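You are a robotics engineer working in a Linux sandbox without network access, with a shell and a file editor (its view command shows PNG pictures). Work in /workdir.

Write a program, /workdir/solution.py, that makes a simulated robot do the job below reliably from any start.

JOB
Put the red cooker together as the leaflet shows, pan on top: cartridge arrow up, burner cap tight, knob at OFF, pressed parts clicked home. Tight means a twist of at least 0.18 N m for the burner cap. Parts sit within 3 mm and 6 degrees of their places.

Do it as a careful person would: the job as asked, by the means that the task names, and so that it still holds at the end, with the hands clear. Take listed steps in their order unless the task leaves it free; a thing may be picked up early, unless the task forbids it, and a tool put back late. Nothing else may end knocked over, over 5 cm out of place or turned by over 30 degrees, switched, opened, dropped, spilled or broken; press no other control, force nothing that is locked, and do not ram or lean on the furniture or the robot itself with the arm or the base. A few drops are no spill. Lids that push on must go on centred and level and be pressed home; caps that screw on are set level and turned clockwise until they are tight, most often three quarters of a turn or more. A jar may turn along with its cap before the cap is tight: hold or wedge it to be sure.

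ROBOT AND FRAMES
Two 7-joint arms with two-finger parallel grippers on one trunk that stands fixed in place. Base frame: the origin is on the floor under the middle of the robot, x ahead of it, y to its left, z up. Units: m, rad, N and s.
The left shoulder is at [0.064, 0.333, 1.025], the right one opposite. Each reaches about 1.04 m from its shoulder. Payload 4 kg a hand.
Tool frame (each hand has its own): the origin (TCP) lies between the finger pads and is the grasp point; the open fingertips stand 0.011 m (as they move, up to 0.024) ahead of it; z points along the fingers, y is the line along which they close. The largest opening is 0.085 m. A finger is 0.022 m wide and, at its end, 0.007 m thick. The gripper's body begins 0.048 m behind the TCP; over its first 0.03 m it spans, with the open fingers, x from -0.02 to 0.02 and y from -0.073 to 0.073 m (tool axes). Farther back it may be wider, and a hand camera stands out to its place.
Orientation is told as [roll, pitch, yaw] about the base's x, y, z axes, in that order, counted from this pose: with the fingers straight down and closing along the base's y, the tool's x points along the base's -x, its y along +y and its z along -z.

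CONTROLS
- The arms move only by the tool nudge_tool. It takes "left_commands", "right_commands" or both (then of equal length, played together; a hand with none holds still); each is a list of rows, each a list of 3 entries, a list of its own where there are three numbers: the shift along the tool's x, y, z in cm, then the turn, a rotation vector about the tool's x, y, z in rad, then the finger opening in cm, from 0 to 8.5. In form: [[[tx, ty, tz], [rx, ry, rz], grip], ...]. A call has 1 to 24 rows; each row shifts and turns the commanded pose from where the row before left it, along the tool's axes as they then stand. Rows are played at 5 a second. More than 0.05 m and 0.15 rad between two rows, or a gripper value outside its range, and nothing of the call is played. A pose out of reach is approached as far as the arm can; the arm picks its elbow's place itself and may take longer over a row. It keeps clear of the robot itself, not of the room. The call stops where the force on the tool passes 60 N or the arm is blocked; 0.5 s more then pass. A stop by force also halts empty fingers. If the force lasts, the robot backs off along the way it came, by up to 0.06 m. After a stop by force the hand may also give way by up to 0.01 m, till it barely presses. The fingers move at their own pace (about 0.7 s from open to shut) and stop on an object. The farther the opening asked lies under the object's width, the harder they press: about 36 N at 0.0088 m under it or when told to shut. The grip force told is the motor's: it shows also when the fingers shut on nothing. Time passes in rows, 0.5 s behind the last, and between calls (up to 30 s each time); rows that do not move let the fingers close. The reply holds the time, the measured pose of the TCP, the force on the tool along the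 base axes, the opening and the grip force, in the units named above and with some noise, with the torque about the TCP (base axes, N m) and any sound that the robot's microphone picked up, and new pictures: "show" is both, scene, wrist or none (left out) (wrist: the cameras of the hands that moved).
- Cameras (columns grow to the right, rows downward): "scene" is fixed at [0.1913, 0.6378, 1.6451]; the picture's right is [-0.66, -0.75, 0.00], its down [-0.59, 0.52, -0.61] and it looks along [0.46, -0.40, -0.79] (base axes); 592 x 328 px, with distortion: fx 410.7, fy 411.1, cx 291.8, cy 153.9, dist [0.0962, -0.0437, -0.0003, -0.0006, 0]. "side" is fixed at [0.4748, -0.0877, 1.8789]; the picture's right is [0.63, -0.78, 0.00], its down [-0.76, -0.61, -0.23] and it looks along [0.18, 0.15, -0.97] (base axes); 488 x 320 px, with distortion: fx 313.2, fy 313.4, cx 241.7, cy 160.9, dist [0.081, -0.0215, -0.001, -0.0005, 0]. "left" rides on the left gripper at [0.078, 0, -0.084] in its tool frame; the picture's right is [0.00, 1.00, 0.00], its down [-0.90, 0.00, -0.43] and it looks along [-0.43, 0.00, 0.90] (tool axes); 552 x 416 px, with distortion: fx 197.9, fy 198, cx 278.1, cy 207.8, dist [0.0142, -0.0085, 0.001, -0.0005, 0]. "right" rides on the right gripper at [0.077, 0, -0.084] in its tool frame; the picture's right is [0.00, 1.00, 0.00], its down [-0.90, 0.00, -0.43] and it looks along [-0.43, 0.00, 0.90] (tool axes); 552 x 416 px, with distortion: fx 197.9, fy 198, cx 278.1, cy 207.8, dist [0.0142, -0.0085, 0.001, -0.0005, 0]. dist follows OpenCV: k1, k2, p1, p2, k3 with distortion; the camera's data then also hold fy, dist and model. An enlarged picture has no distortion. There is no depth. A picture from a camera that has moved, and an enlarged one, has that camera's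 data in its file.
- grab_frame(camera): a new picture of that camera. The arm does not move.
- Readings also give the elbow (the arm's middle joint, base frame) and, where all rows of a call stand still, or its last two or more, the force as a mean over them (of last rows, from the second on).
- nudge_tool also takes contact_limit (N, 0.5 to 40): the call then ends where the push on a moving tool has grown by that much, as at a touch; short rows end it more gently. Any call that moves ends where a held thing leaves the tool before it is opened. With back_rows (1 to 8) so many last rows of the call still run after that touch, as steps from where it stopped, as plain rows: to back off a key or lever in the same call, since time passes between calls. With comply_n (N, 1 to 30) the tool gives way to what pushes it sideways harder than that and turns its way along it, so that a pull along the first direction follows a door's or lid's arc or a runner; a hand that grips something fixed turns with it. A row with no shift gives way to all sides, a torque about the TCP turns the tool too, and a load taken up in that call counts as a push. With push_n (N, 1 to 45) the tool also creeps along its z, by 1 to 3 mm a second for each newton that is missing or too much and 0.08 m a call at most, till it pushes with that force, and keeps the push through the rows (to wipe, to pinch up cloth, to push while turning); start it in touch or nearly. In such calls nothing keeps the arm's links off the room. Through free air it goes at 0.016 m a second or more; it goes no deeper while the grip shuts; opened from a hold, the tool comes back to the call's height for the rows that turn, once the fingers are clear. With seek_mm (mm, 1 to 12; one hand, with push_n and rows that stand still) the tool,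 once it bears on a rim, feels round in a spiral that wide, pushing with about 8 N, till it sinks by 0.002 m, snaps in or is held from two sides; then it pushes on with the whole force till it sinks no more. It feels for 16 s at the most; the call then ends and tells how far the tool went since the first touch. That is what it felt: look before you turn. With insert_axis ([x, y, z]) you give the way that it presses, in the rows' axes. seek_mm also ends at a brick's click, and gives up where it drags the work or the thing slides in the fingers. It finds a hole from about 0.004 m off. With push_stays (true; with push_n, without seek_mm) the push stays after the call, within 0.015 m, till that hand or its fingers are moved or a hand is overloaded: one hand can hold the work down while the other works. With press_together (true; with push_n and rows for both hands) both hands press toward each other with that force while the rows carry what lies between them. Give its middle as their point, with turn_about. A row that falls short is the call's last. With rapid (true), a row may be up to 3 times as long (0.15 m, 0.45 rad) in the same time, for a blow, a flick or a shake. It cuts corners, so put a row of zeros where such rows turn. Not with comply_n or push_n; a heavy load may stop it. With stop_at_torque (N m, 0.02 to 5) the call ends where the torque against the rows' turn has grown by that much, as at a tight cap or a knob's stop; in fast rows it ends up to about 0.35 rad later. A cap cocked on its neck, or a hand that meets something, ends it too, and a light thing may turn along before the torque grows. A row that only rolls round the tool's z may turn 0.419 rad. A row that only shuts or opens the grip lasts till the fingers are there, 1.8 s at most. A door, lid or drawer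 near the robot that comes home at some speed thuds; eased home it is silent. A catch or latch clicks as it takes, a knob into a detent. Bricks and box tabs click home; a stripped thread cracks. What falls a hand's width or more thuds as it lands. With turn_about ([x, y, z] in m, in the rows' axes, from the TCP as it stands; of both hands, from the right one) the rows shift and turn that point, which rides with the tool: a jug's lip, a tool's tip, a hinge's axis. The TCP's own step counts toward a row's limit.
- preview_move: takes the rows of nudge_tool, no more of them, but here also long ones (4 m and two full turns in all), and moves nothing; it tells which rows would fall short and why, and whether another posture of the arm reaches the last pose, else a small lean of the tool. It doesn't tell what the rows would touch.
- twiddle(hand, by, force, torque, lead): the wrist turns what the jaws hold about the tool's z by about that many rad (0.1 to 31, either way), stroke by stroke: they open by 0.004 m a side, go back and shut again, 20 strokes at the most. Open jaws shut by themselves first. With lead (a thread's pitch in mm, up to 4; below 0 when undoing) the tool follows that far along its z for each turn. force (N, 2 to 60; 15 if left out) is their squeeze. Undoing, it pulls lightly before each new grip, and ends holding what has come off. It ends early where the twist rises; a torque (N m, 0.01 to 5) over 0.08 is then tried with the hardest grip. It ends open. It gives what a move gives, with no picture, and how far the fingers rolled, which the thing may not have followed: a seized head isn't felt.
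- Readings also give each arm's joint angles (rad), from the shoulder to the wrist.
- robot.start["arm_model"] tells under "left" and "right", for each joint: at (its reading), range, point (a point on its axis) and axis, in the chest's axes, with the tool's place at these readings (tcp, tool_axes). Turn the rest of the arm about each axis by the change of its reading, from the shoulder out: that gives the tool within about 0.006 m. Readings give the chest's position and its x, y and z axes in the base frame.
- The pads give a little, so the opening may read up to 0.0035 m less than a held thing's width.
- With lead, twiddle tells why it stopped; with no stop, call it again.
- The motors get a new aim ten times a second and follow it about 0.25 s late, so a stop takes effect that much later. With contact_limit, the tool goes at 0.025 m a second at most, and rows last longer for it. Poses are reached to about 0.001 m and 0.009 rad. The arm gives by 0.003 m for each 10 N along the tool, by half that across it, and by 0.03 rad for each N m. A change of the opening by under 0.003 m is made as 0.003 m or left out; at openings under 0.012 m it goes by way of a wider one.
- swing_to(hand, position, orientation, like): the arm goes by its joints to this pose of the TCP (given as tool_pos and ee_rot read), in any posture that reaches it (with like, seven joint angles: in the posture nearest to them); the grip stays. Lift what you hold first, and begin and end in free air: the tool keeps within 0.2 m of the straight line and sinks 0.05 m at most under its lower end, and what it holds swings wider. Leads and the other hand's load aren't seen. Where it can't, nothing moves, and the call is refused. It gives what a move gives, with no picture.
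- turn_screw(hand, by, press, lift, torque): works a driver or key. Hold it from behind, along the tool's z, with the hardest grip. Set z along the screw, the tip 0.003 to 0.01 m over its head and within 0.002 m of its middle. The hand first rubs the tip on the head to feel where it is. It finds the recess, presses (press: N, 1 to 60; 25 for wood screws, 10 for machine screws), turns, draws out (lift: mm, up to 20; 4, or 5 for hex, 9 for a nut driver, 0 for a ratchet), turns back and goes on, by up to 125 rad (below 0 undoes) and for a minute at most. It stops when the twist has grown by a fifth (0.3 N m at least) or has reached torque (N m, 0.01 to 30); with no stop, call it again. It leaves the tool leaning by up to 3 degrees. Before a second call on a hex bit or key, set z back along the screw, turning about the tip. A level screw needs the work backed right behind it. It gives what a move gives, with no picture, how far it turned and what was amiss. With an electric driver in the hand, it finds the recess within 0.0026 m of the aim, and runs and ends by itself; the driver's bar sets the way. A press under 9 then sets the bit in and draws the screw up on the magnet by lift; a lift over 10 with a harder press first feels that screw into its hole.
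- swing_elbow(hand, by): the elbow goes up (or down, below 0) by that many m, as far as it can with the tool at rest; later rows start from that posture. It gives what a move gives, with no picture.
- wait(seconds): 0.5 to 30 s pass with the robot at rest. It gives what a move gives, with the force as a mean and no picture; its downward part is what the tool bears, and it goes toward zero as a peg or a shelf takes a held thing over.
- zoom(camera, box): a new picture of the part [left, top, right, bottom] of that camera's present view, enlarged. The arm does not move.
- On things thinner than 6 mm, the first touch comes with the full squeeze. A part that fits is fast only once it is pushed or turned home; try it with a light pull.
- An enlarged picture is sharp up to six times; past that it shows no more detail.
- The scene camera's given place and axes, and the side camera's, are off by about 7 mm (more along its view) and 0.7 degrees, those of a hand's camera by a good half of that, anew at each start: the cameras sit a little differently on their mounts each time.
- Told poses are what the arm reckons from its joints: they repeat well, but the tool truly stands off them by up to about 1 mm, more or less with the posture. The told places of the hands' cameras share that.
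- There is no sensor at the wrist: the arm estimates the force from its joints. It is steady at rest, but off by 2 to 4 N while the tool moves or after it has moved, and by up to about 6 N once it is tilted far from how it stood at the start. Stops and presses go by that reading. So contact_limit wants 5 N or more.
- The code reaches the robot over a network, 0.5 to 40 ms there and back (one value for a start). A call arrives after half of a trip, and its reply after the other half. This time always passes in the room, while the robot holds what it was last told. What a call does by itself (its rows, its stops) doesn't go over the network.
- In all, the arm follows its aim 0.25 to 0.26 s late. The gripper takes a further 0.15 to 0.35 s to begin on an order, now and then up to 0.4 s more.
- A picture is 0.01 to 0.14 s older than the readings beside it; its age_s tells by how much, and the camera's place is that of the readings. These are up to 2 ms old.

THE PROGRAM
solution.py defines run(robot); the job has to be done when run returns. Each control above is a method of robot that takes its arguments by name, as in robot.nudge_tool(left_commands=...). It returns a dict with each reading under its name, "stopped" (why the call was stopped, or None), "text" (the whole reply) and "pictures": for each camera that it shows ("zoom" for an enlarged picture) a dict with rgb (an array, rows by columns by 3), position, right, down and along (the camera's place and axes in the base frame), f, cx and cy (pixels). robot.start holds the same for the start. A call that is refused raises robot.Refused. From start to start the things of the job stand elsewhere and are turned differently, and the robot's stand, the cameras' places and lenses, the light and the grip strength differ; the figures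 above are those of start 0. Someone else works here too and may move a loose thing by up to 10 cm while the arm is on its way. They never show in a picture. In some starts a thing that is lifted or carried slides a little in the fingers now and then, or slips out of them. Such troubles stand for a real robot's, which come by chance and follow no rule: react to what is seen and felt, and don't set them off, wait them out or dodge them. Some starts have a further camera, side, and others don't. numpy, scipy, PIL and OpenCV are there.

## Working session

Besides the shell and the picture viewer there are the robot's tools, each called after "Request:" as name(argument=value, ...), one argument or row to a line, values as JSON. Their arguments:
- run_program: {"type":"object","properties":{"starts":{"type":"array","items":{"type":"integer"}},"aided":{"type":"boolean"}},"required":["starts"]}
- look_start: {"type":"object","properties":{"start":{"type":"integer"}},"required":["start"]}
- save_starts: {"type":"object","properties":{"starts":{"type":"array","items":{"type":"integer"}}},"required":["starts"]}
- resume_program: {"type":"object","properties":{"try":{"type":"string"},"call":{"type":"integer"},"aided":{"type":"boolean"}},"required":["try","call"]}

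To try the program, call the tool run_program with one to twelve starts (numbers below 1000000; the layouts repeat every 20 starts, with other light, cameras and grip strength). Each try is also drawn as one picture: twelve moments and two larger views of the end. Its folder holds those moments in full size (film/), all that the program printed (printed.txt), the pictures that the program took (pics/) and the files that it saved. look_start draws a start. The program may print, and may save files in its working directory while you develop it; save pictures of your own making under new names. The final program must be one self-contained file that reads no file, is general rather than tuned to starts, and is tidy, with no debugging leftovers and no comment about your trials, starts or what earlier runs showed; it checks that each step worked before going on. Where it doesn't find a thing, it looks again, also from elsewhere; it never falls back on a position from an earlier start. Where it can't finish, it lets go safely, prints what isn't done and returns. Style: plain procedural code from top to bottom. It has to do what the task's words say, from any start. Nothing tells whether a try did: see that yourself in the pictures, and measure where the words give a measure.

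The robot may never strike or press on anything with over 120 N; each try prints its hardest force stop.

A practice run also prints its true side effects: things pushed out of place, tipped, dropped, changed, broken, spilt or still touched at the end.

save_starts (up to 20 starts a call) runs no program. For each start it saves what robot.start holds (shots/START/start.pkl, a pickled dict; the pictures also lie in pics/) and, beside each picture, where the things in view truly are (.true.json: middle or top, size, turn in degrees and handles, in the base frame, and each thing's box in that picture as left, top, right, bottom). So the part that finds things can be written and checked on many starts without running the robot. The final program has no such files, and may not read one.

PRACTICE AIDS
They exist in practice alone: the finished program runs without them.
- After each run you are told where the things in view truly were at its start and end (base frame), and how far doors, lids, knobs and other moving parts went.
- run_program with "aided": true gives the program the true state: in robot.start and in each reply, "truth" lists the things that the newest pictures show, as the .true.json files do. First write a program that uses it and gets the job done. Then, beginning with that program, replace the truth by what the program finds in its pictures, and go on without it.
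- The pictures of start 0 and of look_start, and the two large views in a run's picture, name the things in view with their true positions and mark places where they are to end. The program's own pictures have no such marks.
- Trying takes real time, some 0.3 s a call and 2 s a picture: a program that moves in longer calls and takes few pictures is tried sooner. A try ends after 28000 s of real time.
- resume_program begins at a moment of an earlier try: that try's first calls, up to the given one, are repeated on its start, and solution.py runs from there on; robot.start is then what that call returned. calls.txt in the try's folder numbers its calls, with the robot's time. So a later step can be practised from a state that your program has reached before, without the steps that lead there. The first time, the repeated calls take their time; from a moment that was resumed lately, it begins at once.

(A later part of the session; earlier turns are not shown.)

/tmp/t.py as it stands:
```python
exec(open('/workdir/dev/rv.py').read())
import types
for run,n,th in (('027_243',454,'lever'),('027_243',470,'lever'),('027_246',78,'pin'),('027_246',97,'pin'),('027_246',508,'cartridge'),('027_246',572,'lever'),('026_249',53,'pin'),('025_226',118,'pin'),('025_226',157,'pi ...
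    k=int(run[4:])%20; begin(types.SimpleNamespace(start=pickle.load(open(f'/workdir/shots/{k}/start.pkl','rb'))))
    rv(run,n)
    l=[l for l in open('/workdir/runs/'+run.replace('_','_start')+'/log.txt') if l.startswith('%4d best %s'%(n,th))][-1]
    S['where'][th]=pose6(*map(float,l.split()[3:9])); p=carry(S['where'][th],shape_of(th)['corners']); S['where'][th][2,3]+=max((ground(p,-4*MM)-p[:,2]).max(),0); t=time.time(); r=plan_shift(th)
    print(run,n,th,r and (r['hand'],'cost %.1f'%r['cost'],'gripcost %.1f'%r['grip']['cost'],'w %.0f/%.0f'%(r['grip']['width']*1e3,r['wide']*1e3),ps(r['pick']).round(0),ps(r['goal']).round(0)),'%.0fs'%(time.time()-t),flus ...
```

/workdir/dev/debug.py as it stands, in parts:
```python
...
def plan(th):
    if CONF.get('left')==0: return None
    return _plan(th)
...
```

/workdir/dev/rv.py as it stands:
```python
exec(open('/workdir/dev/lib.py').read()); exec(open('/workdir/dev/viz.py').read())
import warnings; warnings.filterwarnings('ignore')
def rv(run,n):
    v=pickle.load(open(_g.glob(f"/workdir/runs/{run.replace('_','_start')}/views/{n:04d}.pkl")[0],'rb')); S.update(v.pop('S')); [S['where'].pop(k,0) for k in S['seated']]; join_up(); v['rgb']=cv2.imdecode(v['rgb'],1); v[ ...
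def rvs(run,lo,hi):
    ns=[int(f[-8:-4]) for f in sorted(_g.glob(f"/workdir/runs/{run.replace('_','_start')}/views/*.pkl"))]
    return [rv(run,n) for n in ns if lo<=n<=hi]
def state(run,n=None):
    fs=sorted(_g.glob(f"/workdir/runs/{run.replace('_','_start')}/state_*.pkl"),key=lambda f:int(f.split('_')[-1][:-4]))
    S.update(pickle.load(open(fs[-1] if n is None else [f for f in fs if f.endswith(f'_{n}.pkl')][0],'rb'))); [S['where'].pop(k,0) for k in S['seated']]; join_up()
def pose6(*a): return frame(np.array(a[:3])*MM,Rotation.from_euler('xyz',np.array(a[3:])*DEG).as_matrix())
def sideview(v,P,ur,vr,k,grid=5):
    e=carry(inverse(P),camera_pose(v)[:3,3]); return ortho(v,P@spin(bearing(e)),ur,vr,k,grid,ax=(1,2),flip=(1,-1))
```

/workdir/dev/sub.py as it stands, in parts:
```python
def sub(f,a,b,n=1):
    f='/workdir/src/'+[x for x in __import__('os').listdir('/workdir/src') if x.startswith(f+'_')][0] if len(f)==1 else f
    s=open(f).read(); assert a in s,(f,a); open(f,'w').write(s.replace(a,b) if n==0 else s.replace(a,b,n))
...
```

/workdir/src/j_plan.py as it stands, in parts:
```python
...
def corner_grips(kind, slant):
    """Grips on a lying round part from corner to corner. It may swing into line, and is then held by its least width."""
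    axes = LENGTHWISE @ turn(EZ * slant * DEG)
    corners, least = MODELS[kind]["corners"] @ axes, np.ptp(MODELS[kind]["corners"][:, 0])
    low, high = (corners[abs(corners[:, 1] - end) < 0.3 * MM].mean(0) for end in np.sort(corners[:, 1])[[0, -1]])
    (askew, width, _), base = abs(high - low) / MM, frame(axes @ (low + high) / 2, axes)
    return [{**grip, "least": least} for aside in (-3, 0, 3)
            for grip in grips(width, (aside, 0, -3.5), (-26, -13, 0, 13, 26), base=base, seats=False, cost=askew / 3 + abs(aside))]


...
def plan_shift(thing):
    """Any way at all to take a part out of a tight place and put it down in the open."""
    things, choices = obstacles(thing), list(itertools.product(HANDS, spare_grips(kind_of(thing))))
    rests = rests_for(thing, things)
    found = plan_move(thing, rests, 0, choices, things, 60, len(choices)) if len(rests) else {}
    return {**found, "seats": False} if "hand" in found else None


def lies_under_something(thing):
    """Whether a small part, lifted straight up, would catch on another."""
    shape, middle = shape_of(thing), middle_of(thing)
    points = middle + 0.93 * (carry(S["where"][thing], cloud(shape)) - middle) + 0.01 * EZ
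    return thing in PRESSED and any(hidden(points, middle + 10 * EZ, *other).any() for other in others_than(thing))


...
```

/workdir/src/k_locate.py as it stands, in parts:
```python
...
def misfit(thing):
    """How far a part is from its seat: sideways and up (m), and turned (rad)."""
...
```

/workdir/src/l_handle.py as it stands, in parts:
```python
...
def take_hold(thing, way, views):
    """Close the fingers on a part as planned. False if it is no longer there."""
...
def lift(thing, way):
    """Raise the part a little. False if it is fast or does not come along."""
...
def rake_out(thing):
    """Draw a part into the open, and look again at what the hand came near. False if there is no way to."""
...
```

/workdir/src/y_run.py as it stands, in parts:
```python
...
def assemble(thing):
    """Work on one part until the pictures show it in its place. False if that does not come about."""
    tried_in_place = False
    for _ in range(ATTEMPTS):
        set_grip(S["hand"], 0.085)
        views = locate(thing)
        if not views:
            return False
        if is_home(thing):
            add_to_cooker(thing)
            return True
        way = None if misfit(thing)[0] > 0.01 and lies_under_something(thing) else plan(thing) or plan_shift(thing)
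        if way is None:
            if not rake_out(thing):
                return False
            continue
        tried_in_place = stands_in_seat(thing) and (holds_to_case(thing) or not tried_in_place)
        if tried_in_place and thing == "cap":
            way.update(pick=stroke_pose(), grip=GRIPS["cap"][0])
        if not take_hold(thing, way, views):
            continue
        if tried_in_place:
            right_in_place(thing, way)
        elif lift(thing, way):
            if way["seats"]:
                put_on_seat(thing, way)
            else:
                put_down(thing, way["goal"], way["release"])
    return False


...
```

```bash
cd /workdir; cat src/h_find.py; cat dev/debug.py
```

```text
# ---------------------------------------------------------------- finding things

def yaws(count, span=360):
    return [turn(EZ * k * span * DEG / count) for k in range(count)]


def leaning(degrees, turns, count=8):
    return [turn(heading(k * 2 * np.pi / count) * degrees * DEG) @ axes for k in range(count) for axes in turns]


def lying(count, rolls=1):
    return [yaw @ turn(EY * -np.pi / 2) @ roll for yaw in yaws(count) for roll in yaws(rolls)]


UPRIGHT, UPSIDE_DOWN = [np.eye(3)], [turn(EX * np.pi)]
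ON_EITHER_FACE = [yaw @ turn(EX * side * np.pi / 2) for side in (-1, 1) for yaw in yaws(36)]
# For each kind: its main colour, the step of the search (mm), and the ways it may rest.
SEARCH = {"case": (RED, 8, yaws(60)), "plate": (DARK, 7, yaws(15, 90)), "hood": (RED, 6, yaws(36)),
          "cartridge": (ORANGE, 6, lying(30, 6) + yaws(4)), "pan": ([DARK, LIGHT], 7, UPRIGHT + leaning(18, UPRIGHT) + leaning(36, UPRIGHT, 20)),
          "prong": ([DARK, LIGHT], 3, yaws(36) + ON_EITHER_FACE),
          "drum": (LIGHT, 3, UPRIGHT + leaning(22, UPRIGHT) + lying(18)[:9]),
          "cap": (GOLD, 3, UPRIGHT + leaning(22, UPRIGHT)),
          "knob": (DARK, 3, yaws(18) + leaning(30, yaws(12)) + lying(18, 8)),
          "lever": (BLUE, 2.5, lying(18) + UPRIGHT + UPSIDE_DOWN + leaning(60, UPRIGHT) + leaning(120, UPRIGHT)),
          "pin": (LIGHT, 2.5, lying(24) + UPRIGHT)}
PRONGS = [f"prong {k + 1}" for k in range(4)]
# The passes of a search: whether the thing is taken to be over others, and whether to have tumbled into any attitude.
IN_THE_OPEN, ON_TOP, AT_REST, TUMBLED = ([False], False), ([True], False), ([False, True], False), ([False, True], True)


def attitudes(kind):
    """All the ways a part may have come to lean on something, coarsely."""
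    spins = {"cartridge": yaws(6), "plate": yaws(6, 90), "hood": yaws(20), "prong": yaws(18), "knob": yaws(12)}.get(kind, UPRIGHT)
    leans = range(12, 61, 12) if kind in ("plate", "hood", "pan") else range(18, 181, 18)
    return [axes for lean in leans for axes in leaning(lean, spins, 1 + int(22 * np.sin(lean * DEG)))]


def kind_of(thing):
    return thing.split()[0]


def shape_of(thing):
    return S["cooker"] if thing == "case" else MODELS[kind_of(thing)]


def body_of(thing):
    """What a search goes by: of the pan only the bowl, as its handle is looked for afterwards."""
    return MODELS["bowl"] if thing == "pan" else shape_of(thing)


def middle_of(thing):
    return carry(S["where"][thing], shape_of(thing)["middle"])


def others_than(*things):
    return [(shape_of(name), pose) for name, pose in S["where"].items() if name not in (*things, "board")]


def ground(points, margin=0):
    """Height of the board or the table under each point."""
    board = S["where"]["board"]
    beside = (abs(carry(inverse(board), points)[..., :2]) - margin > [0.165, 0.46]).any(-1)
    return board[2, 3] - BOARD_THICKNESS * MM * beside


def support(points, thing):
    """Height of the highest broad thing under each point."""
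    height = ground(points)
    for name in {"case", "plate", "hood"} & set(S["where"]) - {thing}:
        surface = carry(S["where"][name], cloud(shape_of(name)))
        _, near = cKDTree(surface[:, :2]).query(points[:, :2], 16, distance_upper_bound=3 * MM)
        height = np.maximum(height, np.r_[surface[:, 2], 0][near].max(1))
    return height


def taken(points, thing):
    """Which points lie within the outlines of the other known things, seen from above."""
    inside = np.zeros(len(points), bool)
    for name in set(S["where"]) - {thing, "board", "fixtures", "pan"}:
        sides = ConvexHull(carry(S["where"][name], shape_of(name)["corners"])[:, :2]).equations
        inside |= (points[:, :2] @ sides[:, :2].T + sides[:, 2] < 0).all(1)
    return inside


def resting(shape, axes):
    """The pose with these axes that rests on the origin."""
    return frame(-np.r_[(axes @ shape["middle"])[:2], (shape["corners"] @ axes[2]).min()], axes)


def guesses(thing, view, centre, half, manner):
    """The likeliest rough poses of a thing within `half` of `centre`, with their scores."""
    shape, (colour, step, rests), (on_top, tumbled) = body_of(thing), SEARCH[kind_of(thing)], manner
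    places = centre + grid(*[np.arange(-reach, reach, step * MM) for reach in half], [0])
    places = places[in_sight(view, shape, places, ())]
    if len(places) == 0:
        return []
    places[:, 2] = support(places, thing)
    if tumbled:
        rests, places = attitudes(kind_of(thing)), np.unique(np.r_[places, np.c_[places[:, :2], ground(places)]], axis=0)
    middles = places + EZ * min(abs(shape["corners"] - shape["middle"]).max(0).min(), 0.03)
    size = view["f"] * shape["radius"] / np.linalg.norm(middles.mean(0) - camera_pose(view)[:3, 3])
    share = cv2.blur(colours(view)[np.ravel(colour)].max(0), (int(1.4 * size) | 1,) * 2)
    likely = look_up(share[None], 0, project(view, middles)) > (0.02 if kind_of(thing) == "prong" else 0.06)
    places = places[likely & np.isin(taken(places, thing), on_top)]
    for name in set(PRONGS) & set(S["where"]) - {thing} if kind_of(thing) == "prong" else ():
        places = places[np.linalg.norm((places - middle_of(name))[:, :2], axis=1) > 0.015]
    if len(places) == 0:
        return []
    poses = [resting(shape, axes) for axes in rests]
    scores = scan(view, shape, poses, places, 0.7 * step * MM)
    return [(shifted(poses[k], places[scores[k].argmax()]), scores[k].max()) for k in np.argsort(-scores.max(1))[:12]]


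def best_first(finds):
    return sorted(finds, key=lambda found: -found[1])


def distinct(thing, finds, most):
    """The best of the (pose, score) finds that differ from each other."""
    kept, shape = [], body_of(thing)
    for found in best_first(finds):
        apart = [np.linalg.norm(carry(found[0] - other[0], shape["corners"]), axis=1).mean() for other in kept]
        if min(apart, default=1) > 0.3 * shape["radius"]:
            kept.append(found)
    return kept[:most]


def grounded(thing, finds, leeway):
    """Those of the finds that neither sink into the table nor hang high over it."""
    corners = [carry(pose, body_of(thing)["corners"]) for pose, _ in finds]
    heights = [(points[:, 2] - ground(points, -leeway)).min() for points in corners]
    return best_first(found for found, height in zip(finds, heights) if -leeway < height < 0.13)


def ways_round(thing, pose, views):
    """The pose and any that looks much like it; for the pan, the one in which the views show its handle best."""
    if thing == "pan":
        ways = [pose @ spin(angle * DEG) for angle in range(0, 360, 3)]
        return [ways[np.argmax(sum(scan(view, MODELS["handle"], ways, np.zeros((1, 3)), 3 * MM) for view in views))]]
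    middle = shape_of(thing)["middle"]
    turns = {"pin": [EX], "lever": [EX], "knob": [EZ], "hood": [EZ], "prong": [EZ]}.get(kind_of(thing), [])
    return [pose] + [pose @ frame(middle, turn(axis * np.pi)) @ frame(-middle) for axis in turns]


def witnesses(thing, pose, view, views):
    """The view, after the two nearest others that show the thing from elsewhere."""
    shape, others = body_of(thing), others_than(thing)
    middle = carry(pose, [shape["middle"]])
    seeing = [other for other in views if np.linalg.norm(other["tool"] - view["tool"]) > 0.05 and in_sight(other, shape, middle, others)[0]]
    return sorted(seeing, key=lambda other: np.linalg.norm(middle - other["tool"][:3, 3]))[:2] + [view]


def spot_in(thing, views, centre, half, manner=IN_THE_OPEN, wider=()):
    """The best few poses that one of the views suggests and the wider ones bear out, with their likenesses."""
    rough = [(*guess, view) for view in views for guess in guesses(thing, view, centre, half, manner)]
    shape, others, step, finds = body_of(thing), others_than(thing), SEARCH[kind_of(thing)][1], []
    for pose, _, view in distinct(thing, rough, 8):
        pose, _ = fit(shape, pose, [view], (step, step, 3, 10, 10, 10), others, (1.5 * step, step, 2.5))
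        seeing = witnesses(thing, pose, view, wider or views)
        found = fit(shape, pose, seeing, (3, 3, 6, 8, 8, 8), others, (step, 2.5, 1.5))
        if thing == "pan":
            found = fit(shape_of(thing), ways_round(thing, found[0], seeing)[0], seeing, (2,) * 6, others, (3, 1.5))
        finds.append(found)
    return distinct(thing, grounded(thing, finds, 0.03 if thing == "case" else 0.009), 4)


def best_pose(thing, views, centre, known, manner):
    """The pose that agrees best with all of the views, and its likeness."""
    others, step = others_than(thing), SEARCH[kind_of(thing)][1]
    rough = [guess for view in views for guess in guesses(thing, view, centre, (0.03, 0.03), manner)]
    slack, reaches = (6, 6, 6, 15, 15, 15), (2 * step, 1.5 * step, step, 2, 1.5)
    seeds = [known, *(pose for pose, _ in distinct(thing, rough, 6))]
    finds = grounded(thing, [fit(body_of(thing), seed, views, slack, others, reaches) for seed in seeds], 0.005)
    ways = [way for pose, _ in finds[:1] for way in ways_round(thing, pose, views)]
    finds = [fit(shape_of(thing), way, views, slack, others, (4, 2.5, 1.5)) for way in ways]
    return max(finds, key=lambda found: found[1] + 0.02 * (np.linalg.norm(found[0] - known) < 0.5), default=(known, 0))


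def board_pose(views, case):
    """The board, which the case stands on."""
    shape, shifts = MODELS["board"], grid(*[np.arange(-0.14, 0.14, 0.007)] * 2, [0])
    poses = [frame(case[:3, 3], turn(EZ * angle)) for angle in np.arange(-8, 9, 2) * DEG]
    scores = sum(scan(view, shape, poses, shifts, 6 * MM) for view in views)
    turned_by, moved_by = np.unravel_index(scores.argmax(), scores.shape)
    return fit(shape, shifted(poses[turned_by], shifts[moved_by]), views, (8, 8, 0.01, 0.01, 0.01, 2), others_than(), (12, 6, 3))

# ======== dev harness (not part of the final program)
import warnings; warnings.filterwarnings('ignore')
import pickle, time, os, glob as _g, traceback
exec(open('/workdir/dev/viz.py').read())
np.set_printoptions(precision=1,suppress=True,linewidth=200)
DBG={'n':0,'pic':0,'t0':time.time(),'depth':0,'allfits':[]}
def log(*a):
    with open('log.txt','a') as f: print(f"{DBG['n']:4d}",*a,file=f)
def note(*a): log('  NOTE',*[round(x*1e3,1) if isinstance(x,float) else x for x in a])
def pc(P): return ' '.join(f'{x:.1f}' for x in ps(P))
def rel(P): return pc(inverse(S['where']['case'])@P)
def pic(name,views,items,others=()):
    DBG['pic']+=1; os.makedirs('dbg',exist_ok=True)
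    ims=[over(v,items,f"{DBG['n']} {name}",others) for v in views]
    cv2.imwrite(f"dbg/{DBG['pic']:03d}_{name.split()[0]}.jpg",np.hstack(ims),[1,88]); return DBG['pic']
class Counted:
    def __init__(s,r): s.r=r; s.start=r.start; s.Refused=r.Refused
    def __getattr__(s,name):
        def f(**k):
            out=getattr(s.r,name)(**k); DBG['n']+=1
            with open('replies.txt','a') as g: print('#####',DBG['n'],name,{a:(b if 'commands' not in a else len(b)) for a,b in k.items()},'\n',out['text'],file=g)
            if name not in('zoom','grab_frame'):
                h=S['hand']; o={a:b for a,b in k.items() if 'commands' not in a and a!='insert_axis'}
                txt=[l for l in out['text'].split('\n') if not l.startswith(('t:','left','right','chest'))]
                if (o and name=='nudge_tool') or out['stopped'] or any(w in out['text'] for w in('sound','reach','click','heard')):
                    log('   ',name,o if name=='nudge_tool' else '','F',np.array(out[h+'_contact_force']),'w %.1f'%(out[h+'_width']*1e3),'|',' '.join(txt).replace('the force on the tool changed by as much as was asked; the commanded pose now lies on the row\'s line, as far along as the tool got','TOUCH').replace(f'({h} hand)','')[:300])
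            return out
        return f
def wrapped(name,after):
    f=globals()[name]
    def g(*a,**k):
        t=time.time(); r=f(*a,**k); after(r,time.time()-t,*a,**k); return r
    globals()[name]=g
_look=look
def look(h,p):
    v=_look(h,p); v['call']=DBG['n']; DBG['last']=(DBG.get('last',[])+[v])[-3:]
    os.makedirs('views',exist_ok=True)
    with open(f"views/{DBG['n']:04d}.pkl",'wb') as f: pickle.dump({**v,'loads':0,'rgb':cv2.imencode('.jpg',v['rgb'],[1,97])[1],'S':{k:S[k] for k in S if k not in('robot','read','cooker')}},f)
    return v
_fit=fit
def fit(*a,**k):
    r=_fit(*a,**k); DBG['allfits'].append(r[1]); DBG['fits']=(DBG.get('fits',[])+[r[1]])[-6:]; return r
def fits(n): return ' '.join(f'{x:.2f}' for x in DBG.get('fits',[])[-n:])
wrapped('spot_in',lambda r,dt,th,*a,**k: log('spot',th,bool(r) and pc(r[0][0]),[round(x[1],2) for x in r[1:]],round(r[0][1],2) if r else 0,f'{dt:.0f}s'))
wrapped('best_pose',lambda r,dt,th,views,*a,**k: log('best',th,r[0] is not None and pc(r[0])+' |case '+rel(r[0]),'%.2f'%r[1],f'{dt:.0f}s','pic',r[0] is not None and pic(th,views,[(shape_of(th),r[0])],others_than(th))))
wrapped('tune_mount',lambda r,dt,h,*a: log('mount',h,pc(S['mount'][h]@inverse(S['told_mount'][h])),'case',pc(r)))
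wrapped('plan',lambda r,dt,th: log('PLAN',th,r and (r['hand'],'seat' if r['seats'] else 'rest '+pc(r['goal']),'cost %.1f'%r['cost'],'tilt %.0f'%(angle_between(r['grip']['pose'][:3,2],-EZ)/DEG),'w %.0f/%.0f/%.0f'%(r['grip']['width']*1e3,r['wide']*1e3,r['release']*1e3),'lean %.0f'%(angle_between(r['pick'][:3,2],-EZ)/DEG)),f'{dt:.0f}s'))
_check=check_hold
def check_hold(th):
    b=S['held'][th].copy(); n=DBG['n']; k0=len(DBG['allfits']); r=_check(th); DBG['stayed']='%.2f'%(DBG['allfits'][k0:] or [0])[0]; a=S['held'][th]; m=shape_of(th)['middle']
    log('  hold',th,r,'w %.1f'%(opening(S['hand'])*1e3),'shift',(carry(a,m)-carry(b,m))*1e3,'turn',turn_vector(a@inverse(b))/DEG,DBG.get('stayed'),'%.2f'%max(DBG['allfits'][k0:] or [0]),'pic',DBG['n']>n and pic('hold',DBG['last'][-1:],[(shape_of(th),pose_in_hand(th))])); return r
_recheck=refit_case
def refit_case(vs,near):
    b=S['where']['case'].copy(); r=_recheck(vs,near)
    log('  case',r,'moved',pc(inverse(b)@S['where']['case']),'to',(S['where']['case'][:3,3]*1e3),fits(1),'pic',pic('case',vs[-2:],[(shape_of('case'),S['where']['case'])],others_than('case'))); return r
wrapped('take_hold',lambda r,dt,th,*a: log('  took',th,r,'w %.1f'%(opening(S['hand'])*1e3),'t=%.0f'%S['read']['t']))
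wrapped('plan_rake',lambda r,dt,th: log('RAKE',th,r and (r['hand'],'cost %.1f'%r['cost'],pc(r['first']),pc(r['last'])),f'{dt:.0f}s'))
wrapped('true_up',lambda r,dt,h,*a: log('trueup',h,r,fits(3)))
wrapped('note_loss',lambda r,dt,th: log('  LOST',th))
wrapped('find_case',lambda r,dt: log('  FIND CASE',r,pc(S['where']['case'])))
wrapped('screw_on',lambda r,dt,*a: log('  screwed',r,rel(tool_pose(S['hand']))))
wrapped('travel',lambda r,dt,h,g: r or log('  TRAVEL FAILED',h,pc(g)))
wrapped('is_home',lambda r,dt,th: log('  home?',th,r,np.array(misfit(th))*[1e3,1e3,1/DEG]) if misfit(th)[0]<0.03 else None)
def checkpoint(name):
    pickle.dump({k:v for k,v in S.items() if k not in('robot','read','cooker')},open(f"state_{DBG['n']}.pkl",'wb'))
    log('=====',name,'call',DBG['n'],'t=%.0f real %.0f'%(S['read']['t'],time.time()-DBG['t0']))
_assemble=assemble
def assemble(th):
    if th in S['seated']: return True
    if th==CONF.get('stop'): raise SystemExit
    if th in CONF.get('skip',()): return True
    if th in CONF.get('once',()): CONF['left']=1
    r=_assemble(th); CONF.pop('left',0); checkpoint(f'{th} {r}'); DBG.setdefault('res',[]).append(th+('' if r else ' FAILED'))
    return r or CONF.get('go_on',False)
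_plan=plan
def plan(th):
    if CONF.get('left')==0: return None
    return _plan(th)
def _tried(r,dt,*a):
    if 'left' in CONF: CONF['left']-=1
wrapped('put_on_seat',_tried)
_stock=take_stock
def take_stock():
    if 'state' in CONF:
        st=pickle.load(open(CONF['state'],'rb')); S.update(st); [S['where'].pop(k,0) for k in S['seated']]; join_up(); DBG['n']=int(CONF['state'].split('_')[-1][:-4]); return True
    r=_stock(); checkpoint('stock'); return r
_run=run
def run(robot):
    try: _run(Counted(robot))
    except SystemExit: pass
    except Exception: log(traceback.format_exc()); print(traceback.format_exc()[-400:])
    log('END real %.0f cpu %.0f mem %.0f'%(time.time()-DBG['t0'],time.process_time(),__import__('resource').getrusage(0).ru_maxrss/1e3))
    if CONF: print([r for r in DBG.get('res',[]) if 'FAIL' in r])
_begin=begin
def begin(robot):
    if 'state' not in CONF: return _begin(robot)
    S.clear(); S.update(robot=robot,read=dict(robot.start),fast={})
wrapped('unwind',lambda r,dt,h: r and log('  UNWOUND',h,S['read'][h+'_joint angles'],pc(tool_pose(h))))
wrapped('plan_shift',lambda r,dt,th: log('SHIFT',th,r and (r['hand'],'rest '+pc(r['goal']),'cost %.1f'%r['cost'],'w %.0f/%.0f/%.0f'%(r['grip']['width']*1e3,r['wide']*1e3,r['release']*1e3),'pick',pc(r['pick'])),f'{dt:.0f}s'))
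_follow=follow
def follow(hand,poses,rest=1,**o):
    if 'drops' in CONF and 'todo' not in DBG:
        k=int(os.getcwd().split('start')[-1].split('/')[0]) if 'start' in os.getcwd() else 0
        DBG['rng']=np.random.default_rng(k or int(abs(sum(S['robot'].start['left_joint angles']))*1e3)+int(S['robot'].start['pictures']['scene']['rgb'].sum()%1000))
        DBG['todo']=list(CONF['drops'].get(k) or DBG['rng'].choice(list(SEATS),3,replace=False)); log('DROPS',os.getcwd(),DBG['todo'])
    th=next(iter(S['held']),None)
    if th in DBG.get('todo',()) and not o and np.linalg.norm(poses[-1][:3,3]-tool_pose(hand)[:3,3])>0.09:
        DBG['todo'].remove(th); _follow(hand,poses[:1+int(DBG['rng'].uniform(0.15,0.95)*len(poses))]); g=S['grip'][hand]
        log('  TEST DROP',th,pc(pose_in_hand(th))); set_grip(hand,min(opening(hand)+0.012,0.085)); play(hand,[STILL]*2); set_grip(hand,g); return False
    return _follow(hand,poses,rest,**o)
```

```bash
cd /workdir; grep -h SHIFT runs/029_*/log.txt | cut -c1-150 | head -12; for r in runs/029_*; do echo $r $(grep -c SHIFT $r/log.txt); done; cat dev/build.py; ls runs | tail -12; df -h /workdir | tail -1
```

```text
 503 SHIFT lever ('left', 'rest 645.9 382.2 760.8 30.0 -90.0 0.0', 'cost 1.8', 'w 30/46/46', 'pick', '505.1 306.2 768.7 173.3 0.5 -5.5') 1s
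  94 SHIFT pin ('left', 'rest 729.2 363.9 757.6 180.0 -90.0 0.0', 'cost 5.4', 'w 40/56/56', 'pick', '842.6 267.8 775.8 179.9 -13.0 -17.8') 1s
 379 SHIFT prong 3 None 0s
 504 SHIFT lever ('right', 'rest 720.3 -135.4 760.6 60.0 -90.0 0.0', 'cost 1.0', 'w 24/40/40', 'pick', '505.6 82.7 766.4 -177.1 28.0 179.9') 1s
  52 SHIFT pin ('left', 'rest 613.7 454.4 758.4 0.0 -90.0 0.0', 'cost 10.8', 'w 36/47/52', 'pick', '691.3 338.4 777.5 -180.0 -0.0 -0.6') 14s
 269 SHIFT pin ('right', 'rest 642.8 -247.8 758.4 60.0 -90.0 0.0', 'cost 8.7', 'w 40/51/56', 'pick', '707.9 59.9 790.5 -179.8 13.0 -88.2') 29s
 457 SHIFT prong 2 None 2s
 524 SHIFT prong 4 None 1s
 195 SHIFT drum None 2s
runs/029_start256 0
runs/029_start257 0
runs/029_start263 1
runs/029_start266 3
runs/029_start267 0
runs/029_start269 4
runs/029_start271 1
runs/029_start275 0
import glob,sys
# build.py            -> final ; build.py "dict(stop='drum')" -> with harness
s=''.join(open(f).read() for f in sorted(glob.glob('/workdir/src/[a-y]_*.py')))
if len(sys.argv)>1: s+='\nCONF='+sys.argv[1]+'\n'+open('/workdir/dev/debug.py').read()
open('/workdir/solution.py','w').write(s); compile(s,'solution.py','exec'); print(len(s.split('\n')),'lines')
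027_start253
027_start254
027_start255
028_start247
029_start256
029_start257
029_start263
029_start266
029_start267
029_start269
029_start271
029_start275
/dev/vda        252G  6.3G   75G   8% /
```

```bash
cd /workdir; cat dev/sub.py; python3 - <<'E'
import sys; sys.path.insert(0,'dev')
from sub import *
sub('j','''    return [{**grip, "least": least} for aside in (-3, 0, 3)
''','''    return [{**grip, "least": least} for aside in (-3, 0, 3) if askew < 15
''')
sub('y','''    tried_in_place = False
''','''    tried_in_place, misses = False, 0
''')
sub('y','''        way = None if misfit(thing)[0] > 0.01 and lies_under_something(thing) else plan(thing) or plan_shift(thing)
        if way is None:
            if not rake_out(thing):
                return False
            continue
''','''        way = plan(thing) or plan_shift(thing)
        hemmed_in = misfit(thing)[0] > 0.02 and (misses > 1 or lies_under_something(thing))
        if (hemmed_in or way is None) and rake_out(thing):
            misses = 0
            continue
        if way is None:
            return False
''')
sub('y','''        if not take_hold(thing, way, views):
            continue
''','''        misses += 1
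        if not take_hold(thing, way, views):
            continue
''')
sub('y','''        elif lift(thing, way):
            if way["seats"]:''','''        elif lift(thing, way):
            misses = 0
            if way["seats"]:''')
E
python3 dev/build.py "dict(go_on=True)"; timeout 500 python3 /tmp/t.py; cp -r src /tmp/src_030
```

```text
def sub(f,a,b,n=1):
    f='/workdir/src/'+[x for x in __import__('os').listdir('/workdir/src') if x.startswith(f+'_')][0] if len(f)==1 else f
    s=open(f).read(); assert a in s,(f,a); open(f,'w').write(s.replace(a,b) if n==0 else s.replace(a,b,n))
def between(f,a,b,new):
    f='/workdir/src/'+[x for x in __import__('os').listdir('/workdir/src') if x.startswith(f+'_')][0]
    s=open(f).read(); i=s.index(a); j=s.index(b,i+1) if b else len(s); open(f,'w').write(s[:i]+new+s[j:])
2024 lines
027_243 454 lever ('left', 'cost 1.9', 'gripcost 1.4', 'w 30/46', array([505., 307., 769., 172.,  -0.,  -6.]), array([646., 381., 761.,  30., -90.,   0.])) 2s
027_243 470 lever ('right', 'cost 2.1', 'gripcost 0.8', 'w 24/40', array([496., 334., 764., 178., -49.,   3.]), array([560., 258., 761., -90., -90.,   0.])) 2s
027_246 78 pin ('left', 'cost 6.2', 'gripcost 3.9', 'w 39/55', array([842., 269., 777., 179., -13., -12.]), array([564., 501., 758., 180., -90.,   0.])) 2s
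027_246 97 pin ('left', 'cost 2.7', 'gripcost 0.0', 'w 12/44', array([870., 227., 768., 175., -22.,  -1.]), array([803., 347., 758., -60., -90.,   0.])) 1s
027_246 508 cartridge ('right', 'cost 3.1', 'gripcost 2.5', 'w 65/81', array([ 673., -125.,  824.,  177.,   43.,  -97.]), array([ 534., -261.,  785.,   30.,   90.,    0.])) 2s
027_246 572 lever ('right', 'cost 1.0', 'gripcost 0.2', 'w 24/40', array([505.,  84., 767., 177., -28.,   1.]), array([ 605., -310.,  762.,    0.,  -90.,    0.])) 1s
026_249 53 pin None 8s
025_226 118 pin ('left', 'cost 1.9', 'gripcost 0.2', 'w 40/56', array([ 853.,  236.,  778., -176.,   17.,  149.]), array([604., 336., 758.,   0., -90.,   0.])) 1s
025_226 157 pin ('left', 'cost 5.5', 'gripcost 3.0', 'w 40/51', array([887., 160., 765., 176., -30., -22.]), array([604., 336., 758.,   0., -90.,   0.])) 1s
```

Request:
run_program(
  starts=[287,289,295,283,286,291,280,292],
)

```text
start 287: the program ran to its end; ended at 1159 s after 599 calls; force stops 0; side effects: none; picture: runs/030_start287/film.png
truly, at the start (base frame, m): red cooker case middle [0.689, 0.042, 0.794], turned -90.0 degrees; burner drum middle [0.565, 0.499, 0.765], turned 64.0 degrees; square drip plate middle [0.766, 0.458, 0.759], turned -144.0 degrees; pan prong middle [0.818, 0.253, 0.777], turned -90.0 degrees; pan prong middle [0.773, 0.253, 0.777], turned -90.0 degrees; pan prong middle [0.728, 0.253, 0.777], turned -90.0 degrees; pan prong middle [0.683, 0.253, 0.777], turned -90.0 degrees; short orange cartridge middle [0.604, -0.216, 0.786], turned -180.0 degrees; cartridge hood middle [0.762, -0.215, 0.783], turned 71.0 degrees; little custard pan middle [0.737, -0.401, 0.801], turned 15.0 degrees; spark pin middle [0.624, 0.269, 0.758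], turned -91.0 degrees; burner cap middle [0.534, 0.383, 0.76], turned 39.0 degrees; pointer knob middle [0.489, 0.247, 0.756], turned 97.0 degrees; lever grip middle [0.645, 0.231, 0.761], turned 155.0 degrees; cooker board middle [0.689, 0.047, 0.763], turned -90.0 degrees
truly, at the end (base frame, m): red cooker case middle [0.689, 0.041, 0.794], turned -90.0 degrees; burner drum middle [0.689, 0.096, 0.811], turned -120.0 degrees; square drip plate middle [0.689, 0.095, 0.809], turned -90.0 degrees; pan prong middle [0.641, 0.142, 0.83], turned 135.0 degrees; pan prong middle [0.735, 0.143, 0.83], turned 45.0 degrees; pan prong middle [0.641, 0.047, 0.83], turned -134.0 degrees; pan prong middle [0.736, 0.048, 0.83], turned -44.0 degrees; short orange cartridge middle [0.705, -0.053, 0.8], turned 90.0 degrees; cartridge hood middle [0.706, -0.051, 0.823], turned -90.0 degrees; little custard pan middle [0.67, 0.146, 0.899], turned 110.0 degrees; spark pin middle [0.652, 0.096, 0.812], turned -98.0 degrees; burner cap middle [0.688, 0.096, 0.832], turned 92.0 degrees; pointer knob middle [0.612, -0.076, 0.828], turned -90.0 degrees; lever grip middle [0.61, -0.024, 0.826], turned -6.0 degrees
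The cooker is put together.
[]

start 289: the program ran to its end; ended at 1258 s after 655 calls; force stops 0; side effects: none; picture: runs/030_start289/film.png
truly, at the start (base frame, m): red cooker case middle [0.677, 0.125, 0.794], turned -89.0 degrees; burner drum middle [0.554, 0.6, 0.761], turned 3.0 degrees; square drip plate middle [0.733, 0.491, 0.759], turned -89.0 degrees; pan prong middle [0.804, 0.338, 0.777], turned -89.0 degrees; pan prong middle [0.759, 0.337, 0.777], turned -89.0 degrees; pan prong middle [0.714, 0.336, 0.777], turned -89.0 degrees; pan prong middle [0.669, 0.336, 0.777], turned -89.0 degrees; short orange cartridge middle [0.595, -0.134, 0.786], turned -179.0 degrees; cartridge hood middle [0.755, -0.114, 0.783], turned 91.0 degrees; little custard pan middle [0.766, -0.315, 0.801], turned -158.0 degrees; spark pin middle [0.69, 0.337, 0.758], turned 151.0 degrees; burner cap middle [0.511, 0.458, 0.76], turned -105.0 degrees; pointer knob middle [0.581, 0.392, 0.766], turned 47.0 degrees; lever grip middle [0.558, 0.338, 0.761], turned 71.0 degrees; cooker board middle [0.677, 0.13, 0.763], turned -89.0 degrees
truly, at the end (base frame, m): red cooker case middle [0.677, 0.125, 0.794], turned -89.0 degrees; burner drum middle [0.676, 0.179, 0.811], turned -96.0 degrees; square drip plate middle [0.675, 0.178, 0.809], turned 91.0 degrees; pan prong middle [0.627, 0.225, 0.83], turned 136.0 degrees; pan prong middle [0.722, 0.226, 0.83], turned 46.0 degrees; pan prong middle [0.628, 0.13, 0.83], turned -134.0 degrees; pan prong middle [0.724, 0.132, 0.83], turned -44.0 degrees; short orange cartridge middle [0.696, 0.03, 0.8], turned 91.0 degrees; cartridge hood middle [0.697, 0.03, 0.823], turned 91.0 degrees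; little custard pan middle [0.657, 0.228, 0.899], turned 111.0 degrees; spark pin middle [0.64, 0.179, 0.812], turned -33.0 degrees; burner cap middle [0.676, 0.18, 0.832], turned -95.0 degrees; pointer knob middle [0.602, 0.007, 0.828], turned -89.0 degrees; lever grip middle [0.599, 0.059, 0.826], turned -7.0 degrees
The cooker is put together.
[]

start 295: the program ran to its end; ended at 1146 s after 600 calls; force stops 0; side effects: none; picture: runs/030_start295/film.png
truly, at the start (base frame, m): red cooker case middle [0.688, 0.099, 0.794], turned -91.0 degrees; burner drum middle [0.619, 0.518, 0.765], turned -7.0 degrees; square drip plate middle [0.78, 0.486, 0.759], turned 2.0 degrees; pan prong middle [0.821, 0.308, 0.777], turned -91.0 degrees; pan prong middle [0.776, 0.309, 0.777], turned -91.0 degrees; pan prong middle [0.731, 0.309, 0.777], turned -91.0 degrees; pan prong middle [0.686, 0.31, 0.777], turned -91.0 degrees; short orange cartridge middle [0.6, -0.157, 0.786], turned 179.0 degrees; cartridge hood middle [0.76, -0.142, 0.783], turned 89.0 degrees; little custard pan middle [0.728, -0.41, 0.779], turned -70.0 degrees; spark pin middle [0.659, 0.284, 0.758], turned -127.0 degrees; burner cap middle [0.55, 0.44, 0.76], turned 104.0 degrees; pointer knob middle [0.601, 0.288, 0.766], turned 135.0 degrees; lever grip middle [0.51, 0.035, 0.749], turned 3.0 degrees
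truly, at the end (base frame, m): red cooker case middle [0.688, 0.099, 0.794], turned -91.0 degrees; burner drum middle [0.689, 0.153, 0.811], turned 66.0 degrees; square drip plate middle [0.688, 0.155, 0.809], turned 0.0 degrees; pan prong middle [0.642, 0.202, 0.83], turned 134.0 degrees; pan prong middle [0.736, 0.202, 0.83], turned 45.0 degrees; pan prong middle [0.641, 0.108, 0.83], turned -136.0 degrees; pan prong middle [0.736, 0.107, 0.83], turned -45.0 degrees; short orange cartridge middle [0.706, 0.004, 0.8], turned 89.0 degrees; cartridge hood middle [0.705, 0.005, 0.823], turned -91.0 degrees; little custard pan middle [0.671, 0.204, 0.899], turned 109.0 degrees; spark pin middle [0.652, 0.154, 0.812], turned 123.0 degrees; burner cap middle [0.689, 0.154, 0.832], turned 71.0 degrees; pointer knob middle [0.61, -0.017, 0.828], turned -91.0 degrees; lever grip middle [0.609, 0.035, 0.826], turned -104.0 degrees
The cooker is put together.
[]

start 283: the program ran to its end; ended at 1253 s after 640 calls; force stops 0; side effects: none; picture: runs/030_start283/film.png
truly, at the start (base frame, m): red cooker case middle [0.685, 0.075, 0.794], turned -90.0 degrees; burner drum middle [0.531, 0.528, 0.765], turned -173.0 degrees; square drip plate middle [0.725, 0.481, 0.759], turned 102.0 degrees; pan prong middle [0.815, 0.286, 0.777], turned -90.0 degrees; pan prong middle [0.77, 0.286, 0.777], turned -90.0 degrees; pan prong middle [0.725, 0.286, 0.777], turned -90.0 degrees; pan prong middle [0.68, 0.286, 0.777], turned -90.0 degrees; short orange cartridge middle [0.599, -0.183, 0.786], turned 180.0 degrees; cartridge hood middle [0.76, -0.165, 0.783], turned 90.0 degrees; little custard pan middle [0.716, -0.31, 0.801], turned 180.0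 degrees; spark pin middle [0.634, 0.341, 0.758], turned -149.0 degrees; burner cap middle [0.551, 0.409, 0.76], turned 11.0 degrees; pointer knob middle [0.56, 0.34, 0.766], turned -40.0 degrees; lever grip middle [0.505, 0.304, 0.749], turned -66.0 degrees; cooker board middle [0.685, 0.08, 0.763], turned -90.0 degrees
truly, at the end (base frame, m): red cooker case middle [0.684, 0.075, 0.794], turned -90.0 degrees; burner drum middle [0.684, 0.131, 0.811], turned -135.0 degrees; square drip plate middle [0.685, 0.13, 0.809], turned 180.0 degrees; pan prong middle [0.637, 0.178, 0.83], turned 135.0 degrees; pan prong middle [0.732, 0.177, 0.83], turned 45.0 degrees; pan prong middle [0.638, 0.083, 0.83], turned -135.0 degrees; pan prong middle [0.732, 0.082, 0.83], turned -45.0 degrees; short orange cartridge middle [0.704, -0.02, 0.8], turned 90.0 degrees; cartridge hood middle [0.702, -0.018, 0.823], turned -90.0 degrees; little custard pan middle [0.665, 0.182, 0.899], turned 110.0 degrees; spark pin middle [0.647, 0.13, 0.812], turned -40.0 degrees; burner cap middle [0.684, 0.13, 0.832], turned 12.0 degrees; pointer knob middle [0.608, -0.042, 0.828], turned -90.0 degrees; lever grip middle [0.606, 0.01, 0.826], turned -29.0 degrees
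The cooker is put together.
[]

start 286: the program ran to its end; ended at 1219 s after 661 calls; force stops 0; side effects: none; picture: runs/030_start286/film.png
truly, at the start (base frame, m): red cooker case middle [0.691, 0.08, 0.794], turned -91.0 degrees; burner drum middle [0.521, 0.566, 0.759], turned 30.0 degrees; square drip plate middle [0.771, 0.514, 0.759], turned -158.0 degrees; pan prong middle [0.823, 0.29, 0.777], turned -91.0 degrees; pan prong middle [0.778, 0.29, 0.777], turned -91.0 degrees; pan prong middle [0.733, 0.291, 0.777], turned -91.0 degrees; pan prong middle [0.688, 0.291, 0.777], turned -91.0 degrees; short orange cartridge middle [0.603, -0.177, 0.786], turned 179.0 degrees; cartridge hood middle [0.764, -0.161, 0.783], turned 89.0 degrees; little custard pan middle [0.756, -0.374, 0.801], turned -73.0 degrees; spark pin middle [0.846, 0.268, 0.758], turned 144.0 degrees; burner cap middle [0.584, 0.421, 0.76], turned -91.0 degrees; pointer knob middle [0.512, 0.235, 0.76], turned -148.0 degrees; lever grip middle [0.516, 0.081, 0.749], turned -91.0 degrees
truly, at the end (base frame, m): red cooker case middle [0.691, 0.08, 0.794], turned -90.0 degrees; burner drum middle [0.692, 0.135, 0.811], turned -121.0 degrees; square drip plate middle [0.692, 0.135, 0.809], turned 90.0 degrees; pan prong middle [0.645, 0.182, 0.83], turned 135.0 degrees; pan prong middle [0.74, 0.183, 0.83], turned 45.0 degrees; pan prong middle [0.645, 0.087, 0.83], turned -135.0 degrees; pan prong middle [0.74, 0.088, 0.83], turned -45.0 degrees; short orange cartridge middle [0.71, -0.015, 0.8], turned 90.0 degrees; cartridge hood middle [0.709, -0.014, 0.823], turned -90.0 degrees; little custard pan middle [0.675, 0.186, 0.899], turned 109.0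 degrees; spark pin middle [0.655, 0.135, 0.812], turned -82.0 degrees; burner cap middle [0.692, 0.135, 0.832], turned -53.0 degrees; pointer knob middle [0.613, -0.037, 0.828], turned -90.0 degrees; lever grip middle [0.612, 0.015, 0.826], turned -98.0 degrees
The cooker is put together.
[]

start 291: the program ran to its end; ended at 1084 s after 581 calls; force stops 0; side effects: none; picture: runs/030_start291/film.png
truly, at the start (base frame, m): red cooker case middle [0.682, 0.073, 0.794], turned -89.0 degrees; burner drum middle [0.578, 0.556, 0.76], turned 89.0 degrees; square drip plate middle [0.716, 0.48, 0.759], turned -92.0 degrees; pan prong middle [0.81, 0.285, 0.777], turned -89.0 degrees; pan prong middle [0.765, 0.285, 0.777], turned -89.0 degrees; pan prong middle [0.72, 0.284, 0.777], turned -89.0 degrees; pan prong middle [0.675, 0.284, 0.777], turned -89.0 degrees; short orange cartridge middle [0.599, -0.186, 0.786], turned -179.0 degrees; cartridge hood middle [0.783, -0.168, 0.783], turned 84.0 degrees; little custard pan middle [0.655, -0.391, 0.801], turned -90.0 degrees; spark pin middle [0.519, 0.102, 0.758], turned 147.0 degrees; burner cap middle [0.569, 0.412, 0.76], turned -89.0 degrees; pointer knob middle [0.53, 0.276, 0.766], turned -43.0 degrees; lever grip middle [0.494, 0.209, 0.749], turned 20.0 degrees; cooker board middle [0.682, 0.078, 0.763], turned -89.0 degrees
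truly, at the end (base frame, m): red cooker case middle [0.683, 0.073, 0.794], turned -89.0 degrees; burner drum middle [0.682, 0.127, 0.811], turned 58.0 degrees; square drip plate middle [0.683, 0.128, 0.809], turned -89.0 degrees; pan prong middle [0.635, 0.175, 0.83], turned 136.0 degrees; pan prong middle [0.729, 0.175, 0.83], turned 46.0 degrees; pan prong middle [0.636, 0.08, 0.83], turned -134.0 degrees; pan prong middle [0.731, 0.081, 0.83], turned -44.0 degrees; short orange cartridge middle [0.702, -0.022, 0.8], turned 91.0 degrees; cartridge hood middle [0.703, -0.022, 0.823], turned -89.0 degrees; little custard pan middle [0.663, 0.178, 0.899], turned 112.0 degrees; spark pin middle [0.646, 0.127, 0.812], turned -124.0 degrees; burner cap middle [0.682, 0.128, 0.832], turned -68.0 degrees; pointer knob middle [0.607, -0.045, 0.828], turned -90.0 degrees; lever grip middle [0.604, 0.007, 0.826], turned -64.0 degrees
The cooker is put together.
[]

start 280: the program ran to its end; ended at 1018 s after 529 calls; force stops 0; side effects: none; picture: runs/030_start280/film.png
truly, at the start (base frame, m): red cooker case middle [0.69, 0.113, 0.794], turned -91.0 degrees; burner drum middle [0.609, 0.588, 0.762], turned -18.0 degrees; square drip plate middle [0.792, 0.514, 0.759], turned 5.0 degrees; pan prong middle [0.823, 0.322, 0.777], turned -91.0 degrees; pan prong middle [0.778, 0.323, 0.777], turned -91.0 degrees; pan prong middle [0.733, 0.323, 0.777], turned -91.0 degrees; pan prong middle [0.688, 0.324, 0.777], turned -91.0 degrees; short orange cartridge middle [0.601, -0.143, 0.786], turned 179.0 degrees; cartridge hood middle [0.779, -0.125, 0.783], turned -97.0 degrees; little custard pan middle [0.716, -0.272, 0.801], turned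 179.0 degrees; spark pin middle [0.533, 0.073, 0.758], turned -138.0 degrees; burner cap middle [0.585, 0.455, 0.76], turned -91.0 degrees; pointer knob middle [0.569, 0.38, 0.766], turned -41.0 degrees; lever grip middle [0.493, 0.235, 0.749], turned -134.0 degrees; cooker board middle [0.69, 0.118, 0.763], turned -91.0 degrees
truly, at the end (base frame, m): red cooker case middle [0.689, 0.113, 0.794], turned -90.0 degrees; burner drum middle [0.689, 0.168, 0.811], turned -153.0 degrees; square drip plate middle [0.69, 0.168, 0.809], turned 0.0 degrees; pan prong middle [0.643, 0.215, 0.83], turned 135.0 degrees; pan prong middle [0.738, 0.215, 0.83], turned 45.0 degrees; pan prong middle [0.642, 0.121, 0.83], turned -136.0 degrees; pan prong middle [0.738, 0.12, 0.83], turned -45.0 degrees; short orange cartridge middle [0.707, 0.018, 0.8], turned 90.0 degrees; cartridge hood middle [0.707, 0.019, 0.823], turned -91.0 degrees; little custard pan middle [0.672, 0.219, 0.899], turned 109.0 degrees; spark pin middle [0.653, 0.169, 0.812], turned 172.0 degrees; burner cap middle [0.69, 0.168, 0.832], turned -43.0 degrees; pointer knob middle [0.611, -0.003, 0.828], turned -90.0 degrees; lever grip middle [0.61, 0.049, 0.826], turned -46.0 degrees
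The cooker is put together.
[]

start 292: the program ran to its end; ended at 1211 s after 642 calls; force stops 0; side effects: none; picture: runs/030_start292/film.png
truly, at the start (base frame, m): red cooker case middle [0.695, 0.085, 0.794], turned -90.0 degrees; burner drum middle [0.541, 0.539, 0.765], turned -87.0 degrees; square drip plate middle [0.741, 0.495, 0.759], turned -8.0 degrees; pan prong middle [0.826, 0.295, 0.777], turned -90.0 degrees; pan prong middle [0.781, 0.295, 0.777], turned -90.0 degrees; pan prong middle [0.736, 0.296, 0.777], turned -90.0 degrees; pan prong middle [0.691, 0.296, 0.777], turned -90.0 degrees; short orange cartridge middle [0.608, -0.172, 0.786], turned 180.0 degrees; cartridge hood middle [0.768, -0.156, 0.783], turned 90.0 degrees; little custard pan middle [0.652, -0.365, 0.801], turned -147.0 degrees; spark pin middle [0.504, 0.098, 0.746], turned -20.0 degrees; burner cap middle [0.558, 0.457, 0.76], turned -34.0 degrees; pointer knob middle [0.495, 0.325, 0.756], turned -87.0 degrees; lever grip middle [0.851, 0.303, 0.761], turned 161.0 degrees; cooker board middle [0.695, 0.09, 0.763], turned -90.0 degrees
truly, at the end (base frame, m): red cooker case middle [0.695, 0.085, 0.794], turned -90.0 degrees; burner drum middle [0.695, 0.139, 0.811], turned -92.0 degrees; square drip plate middle [0.696, 0.139, 0.809], turned -90.0 degrees; pan prong middle [0.649, 0.187, 0.83], turned 135.0 degrees; pan prong middle [0.744, 0.187, 0.83], turned 45.0 degrees; pan prong middle [0.649, 0.092, 0.83], turned -135.0 degrees; pan prong middle [0.744, 0.092, 0.83], turned -45.0 degrees; short orange cartridge middle [0.714, -0.011, 0.8], turned 90.0 degrees; cartridge hood middle [0.713, -0.009, 0.823], turned -90.0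 degrees; little custard pan middle [0.677, 0.19, 0.899], turned 110.0 degrees; spark pin middle [0.659, 0.14, 0.812], turned -119.0 degrees; burner cap middle [0.695, 0.14, 0.832], turned 20.0 degrees; pointer knob middle [0.617, -0.032, 0.828], turned -89.0 degrees; lever grip middle [0.616, 0.02, 0.826], turned 59.0 degrees
The cooker is put together.
[]
```

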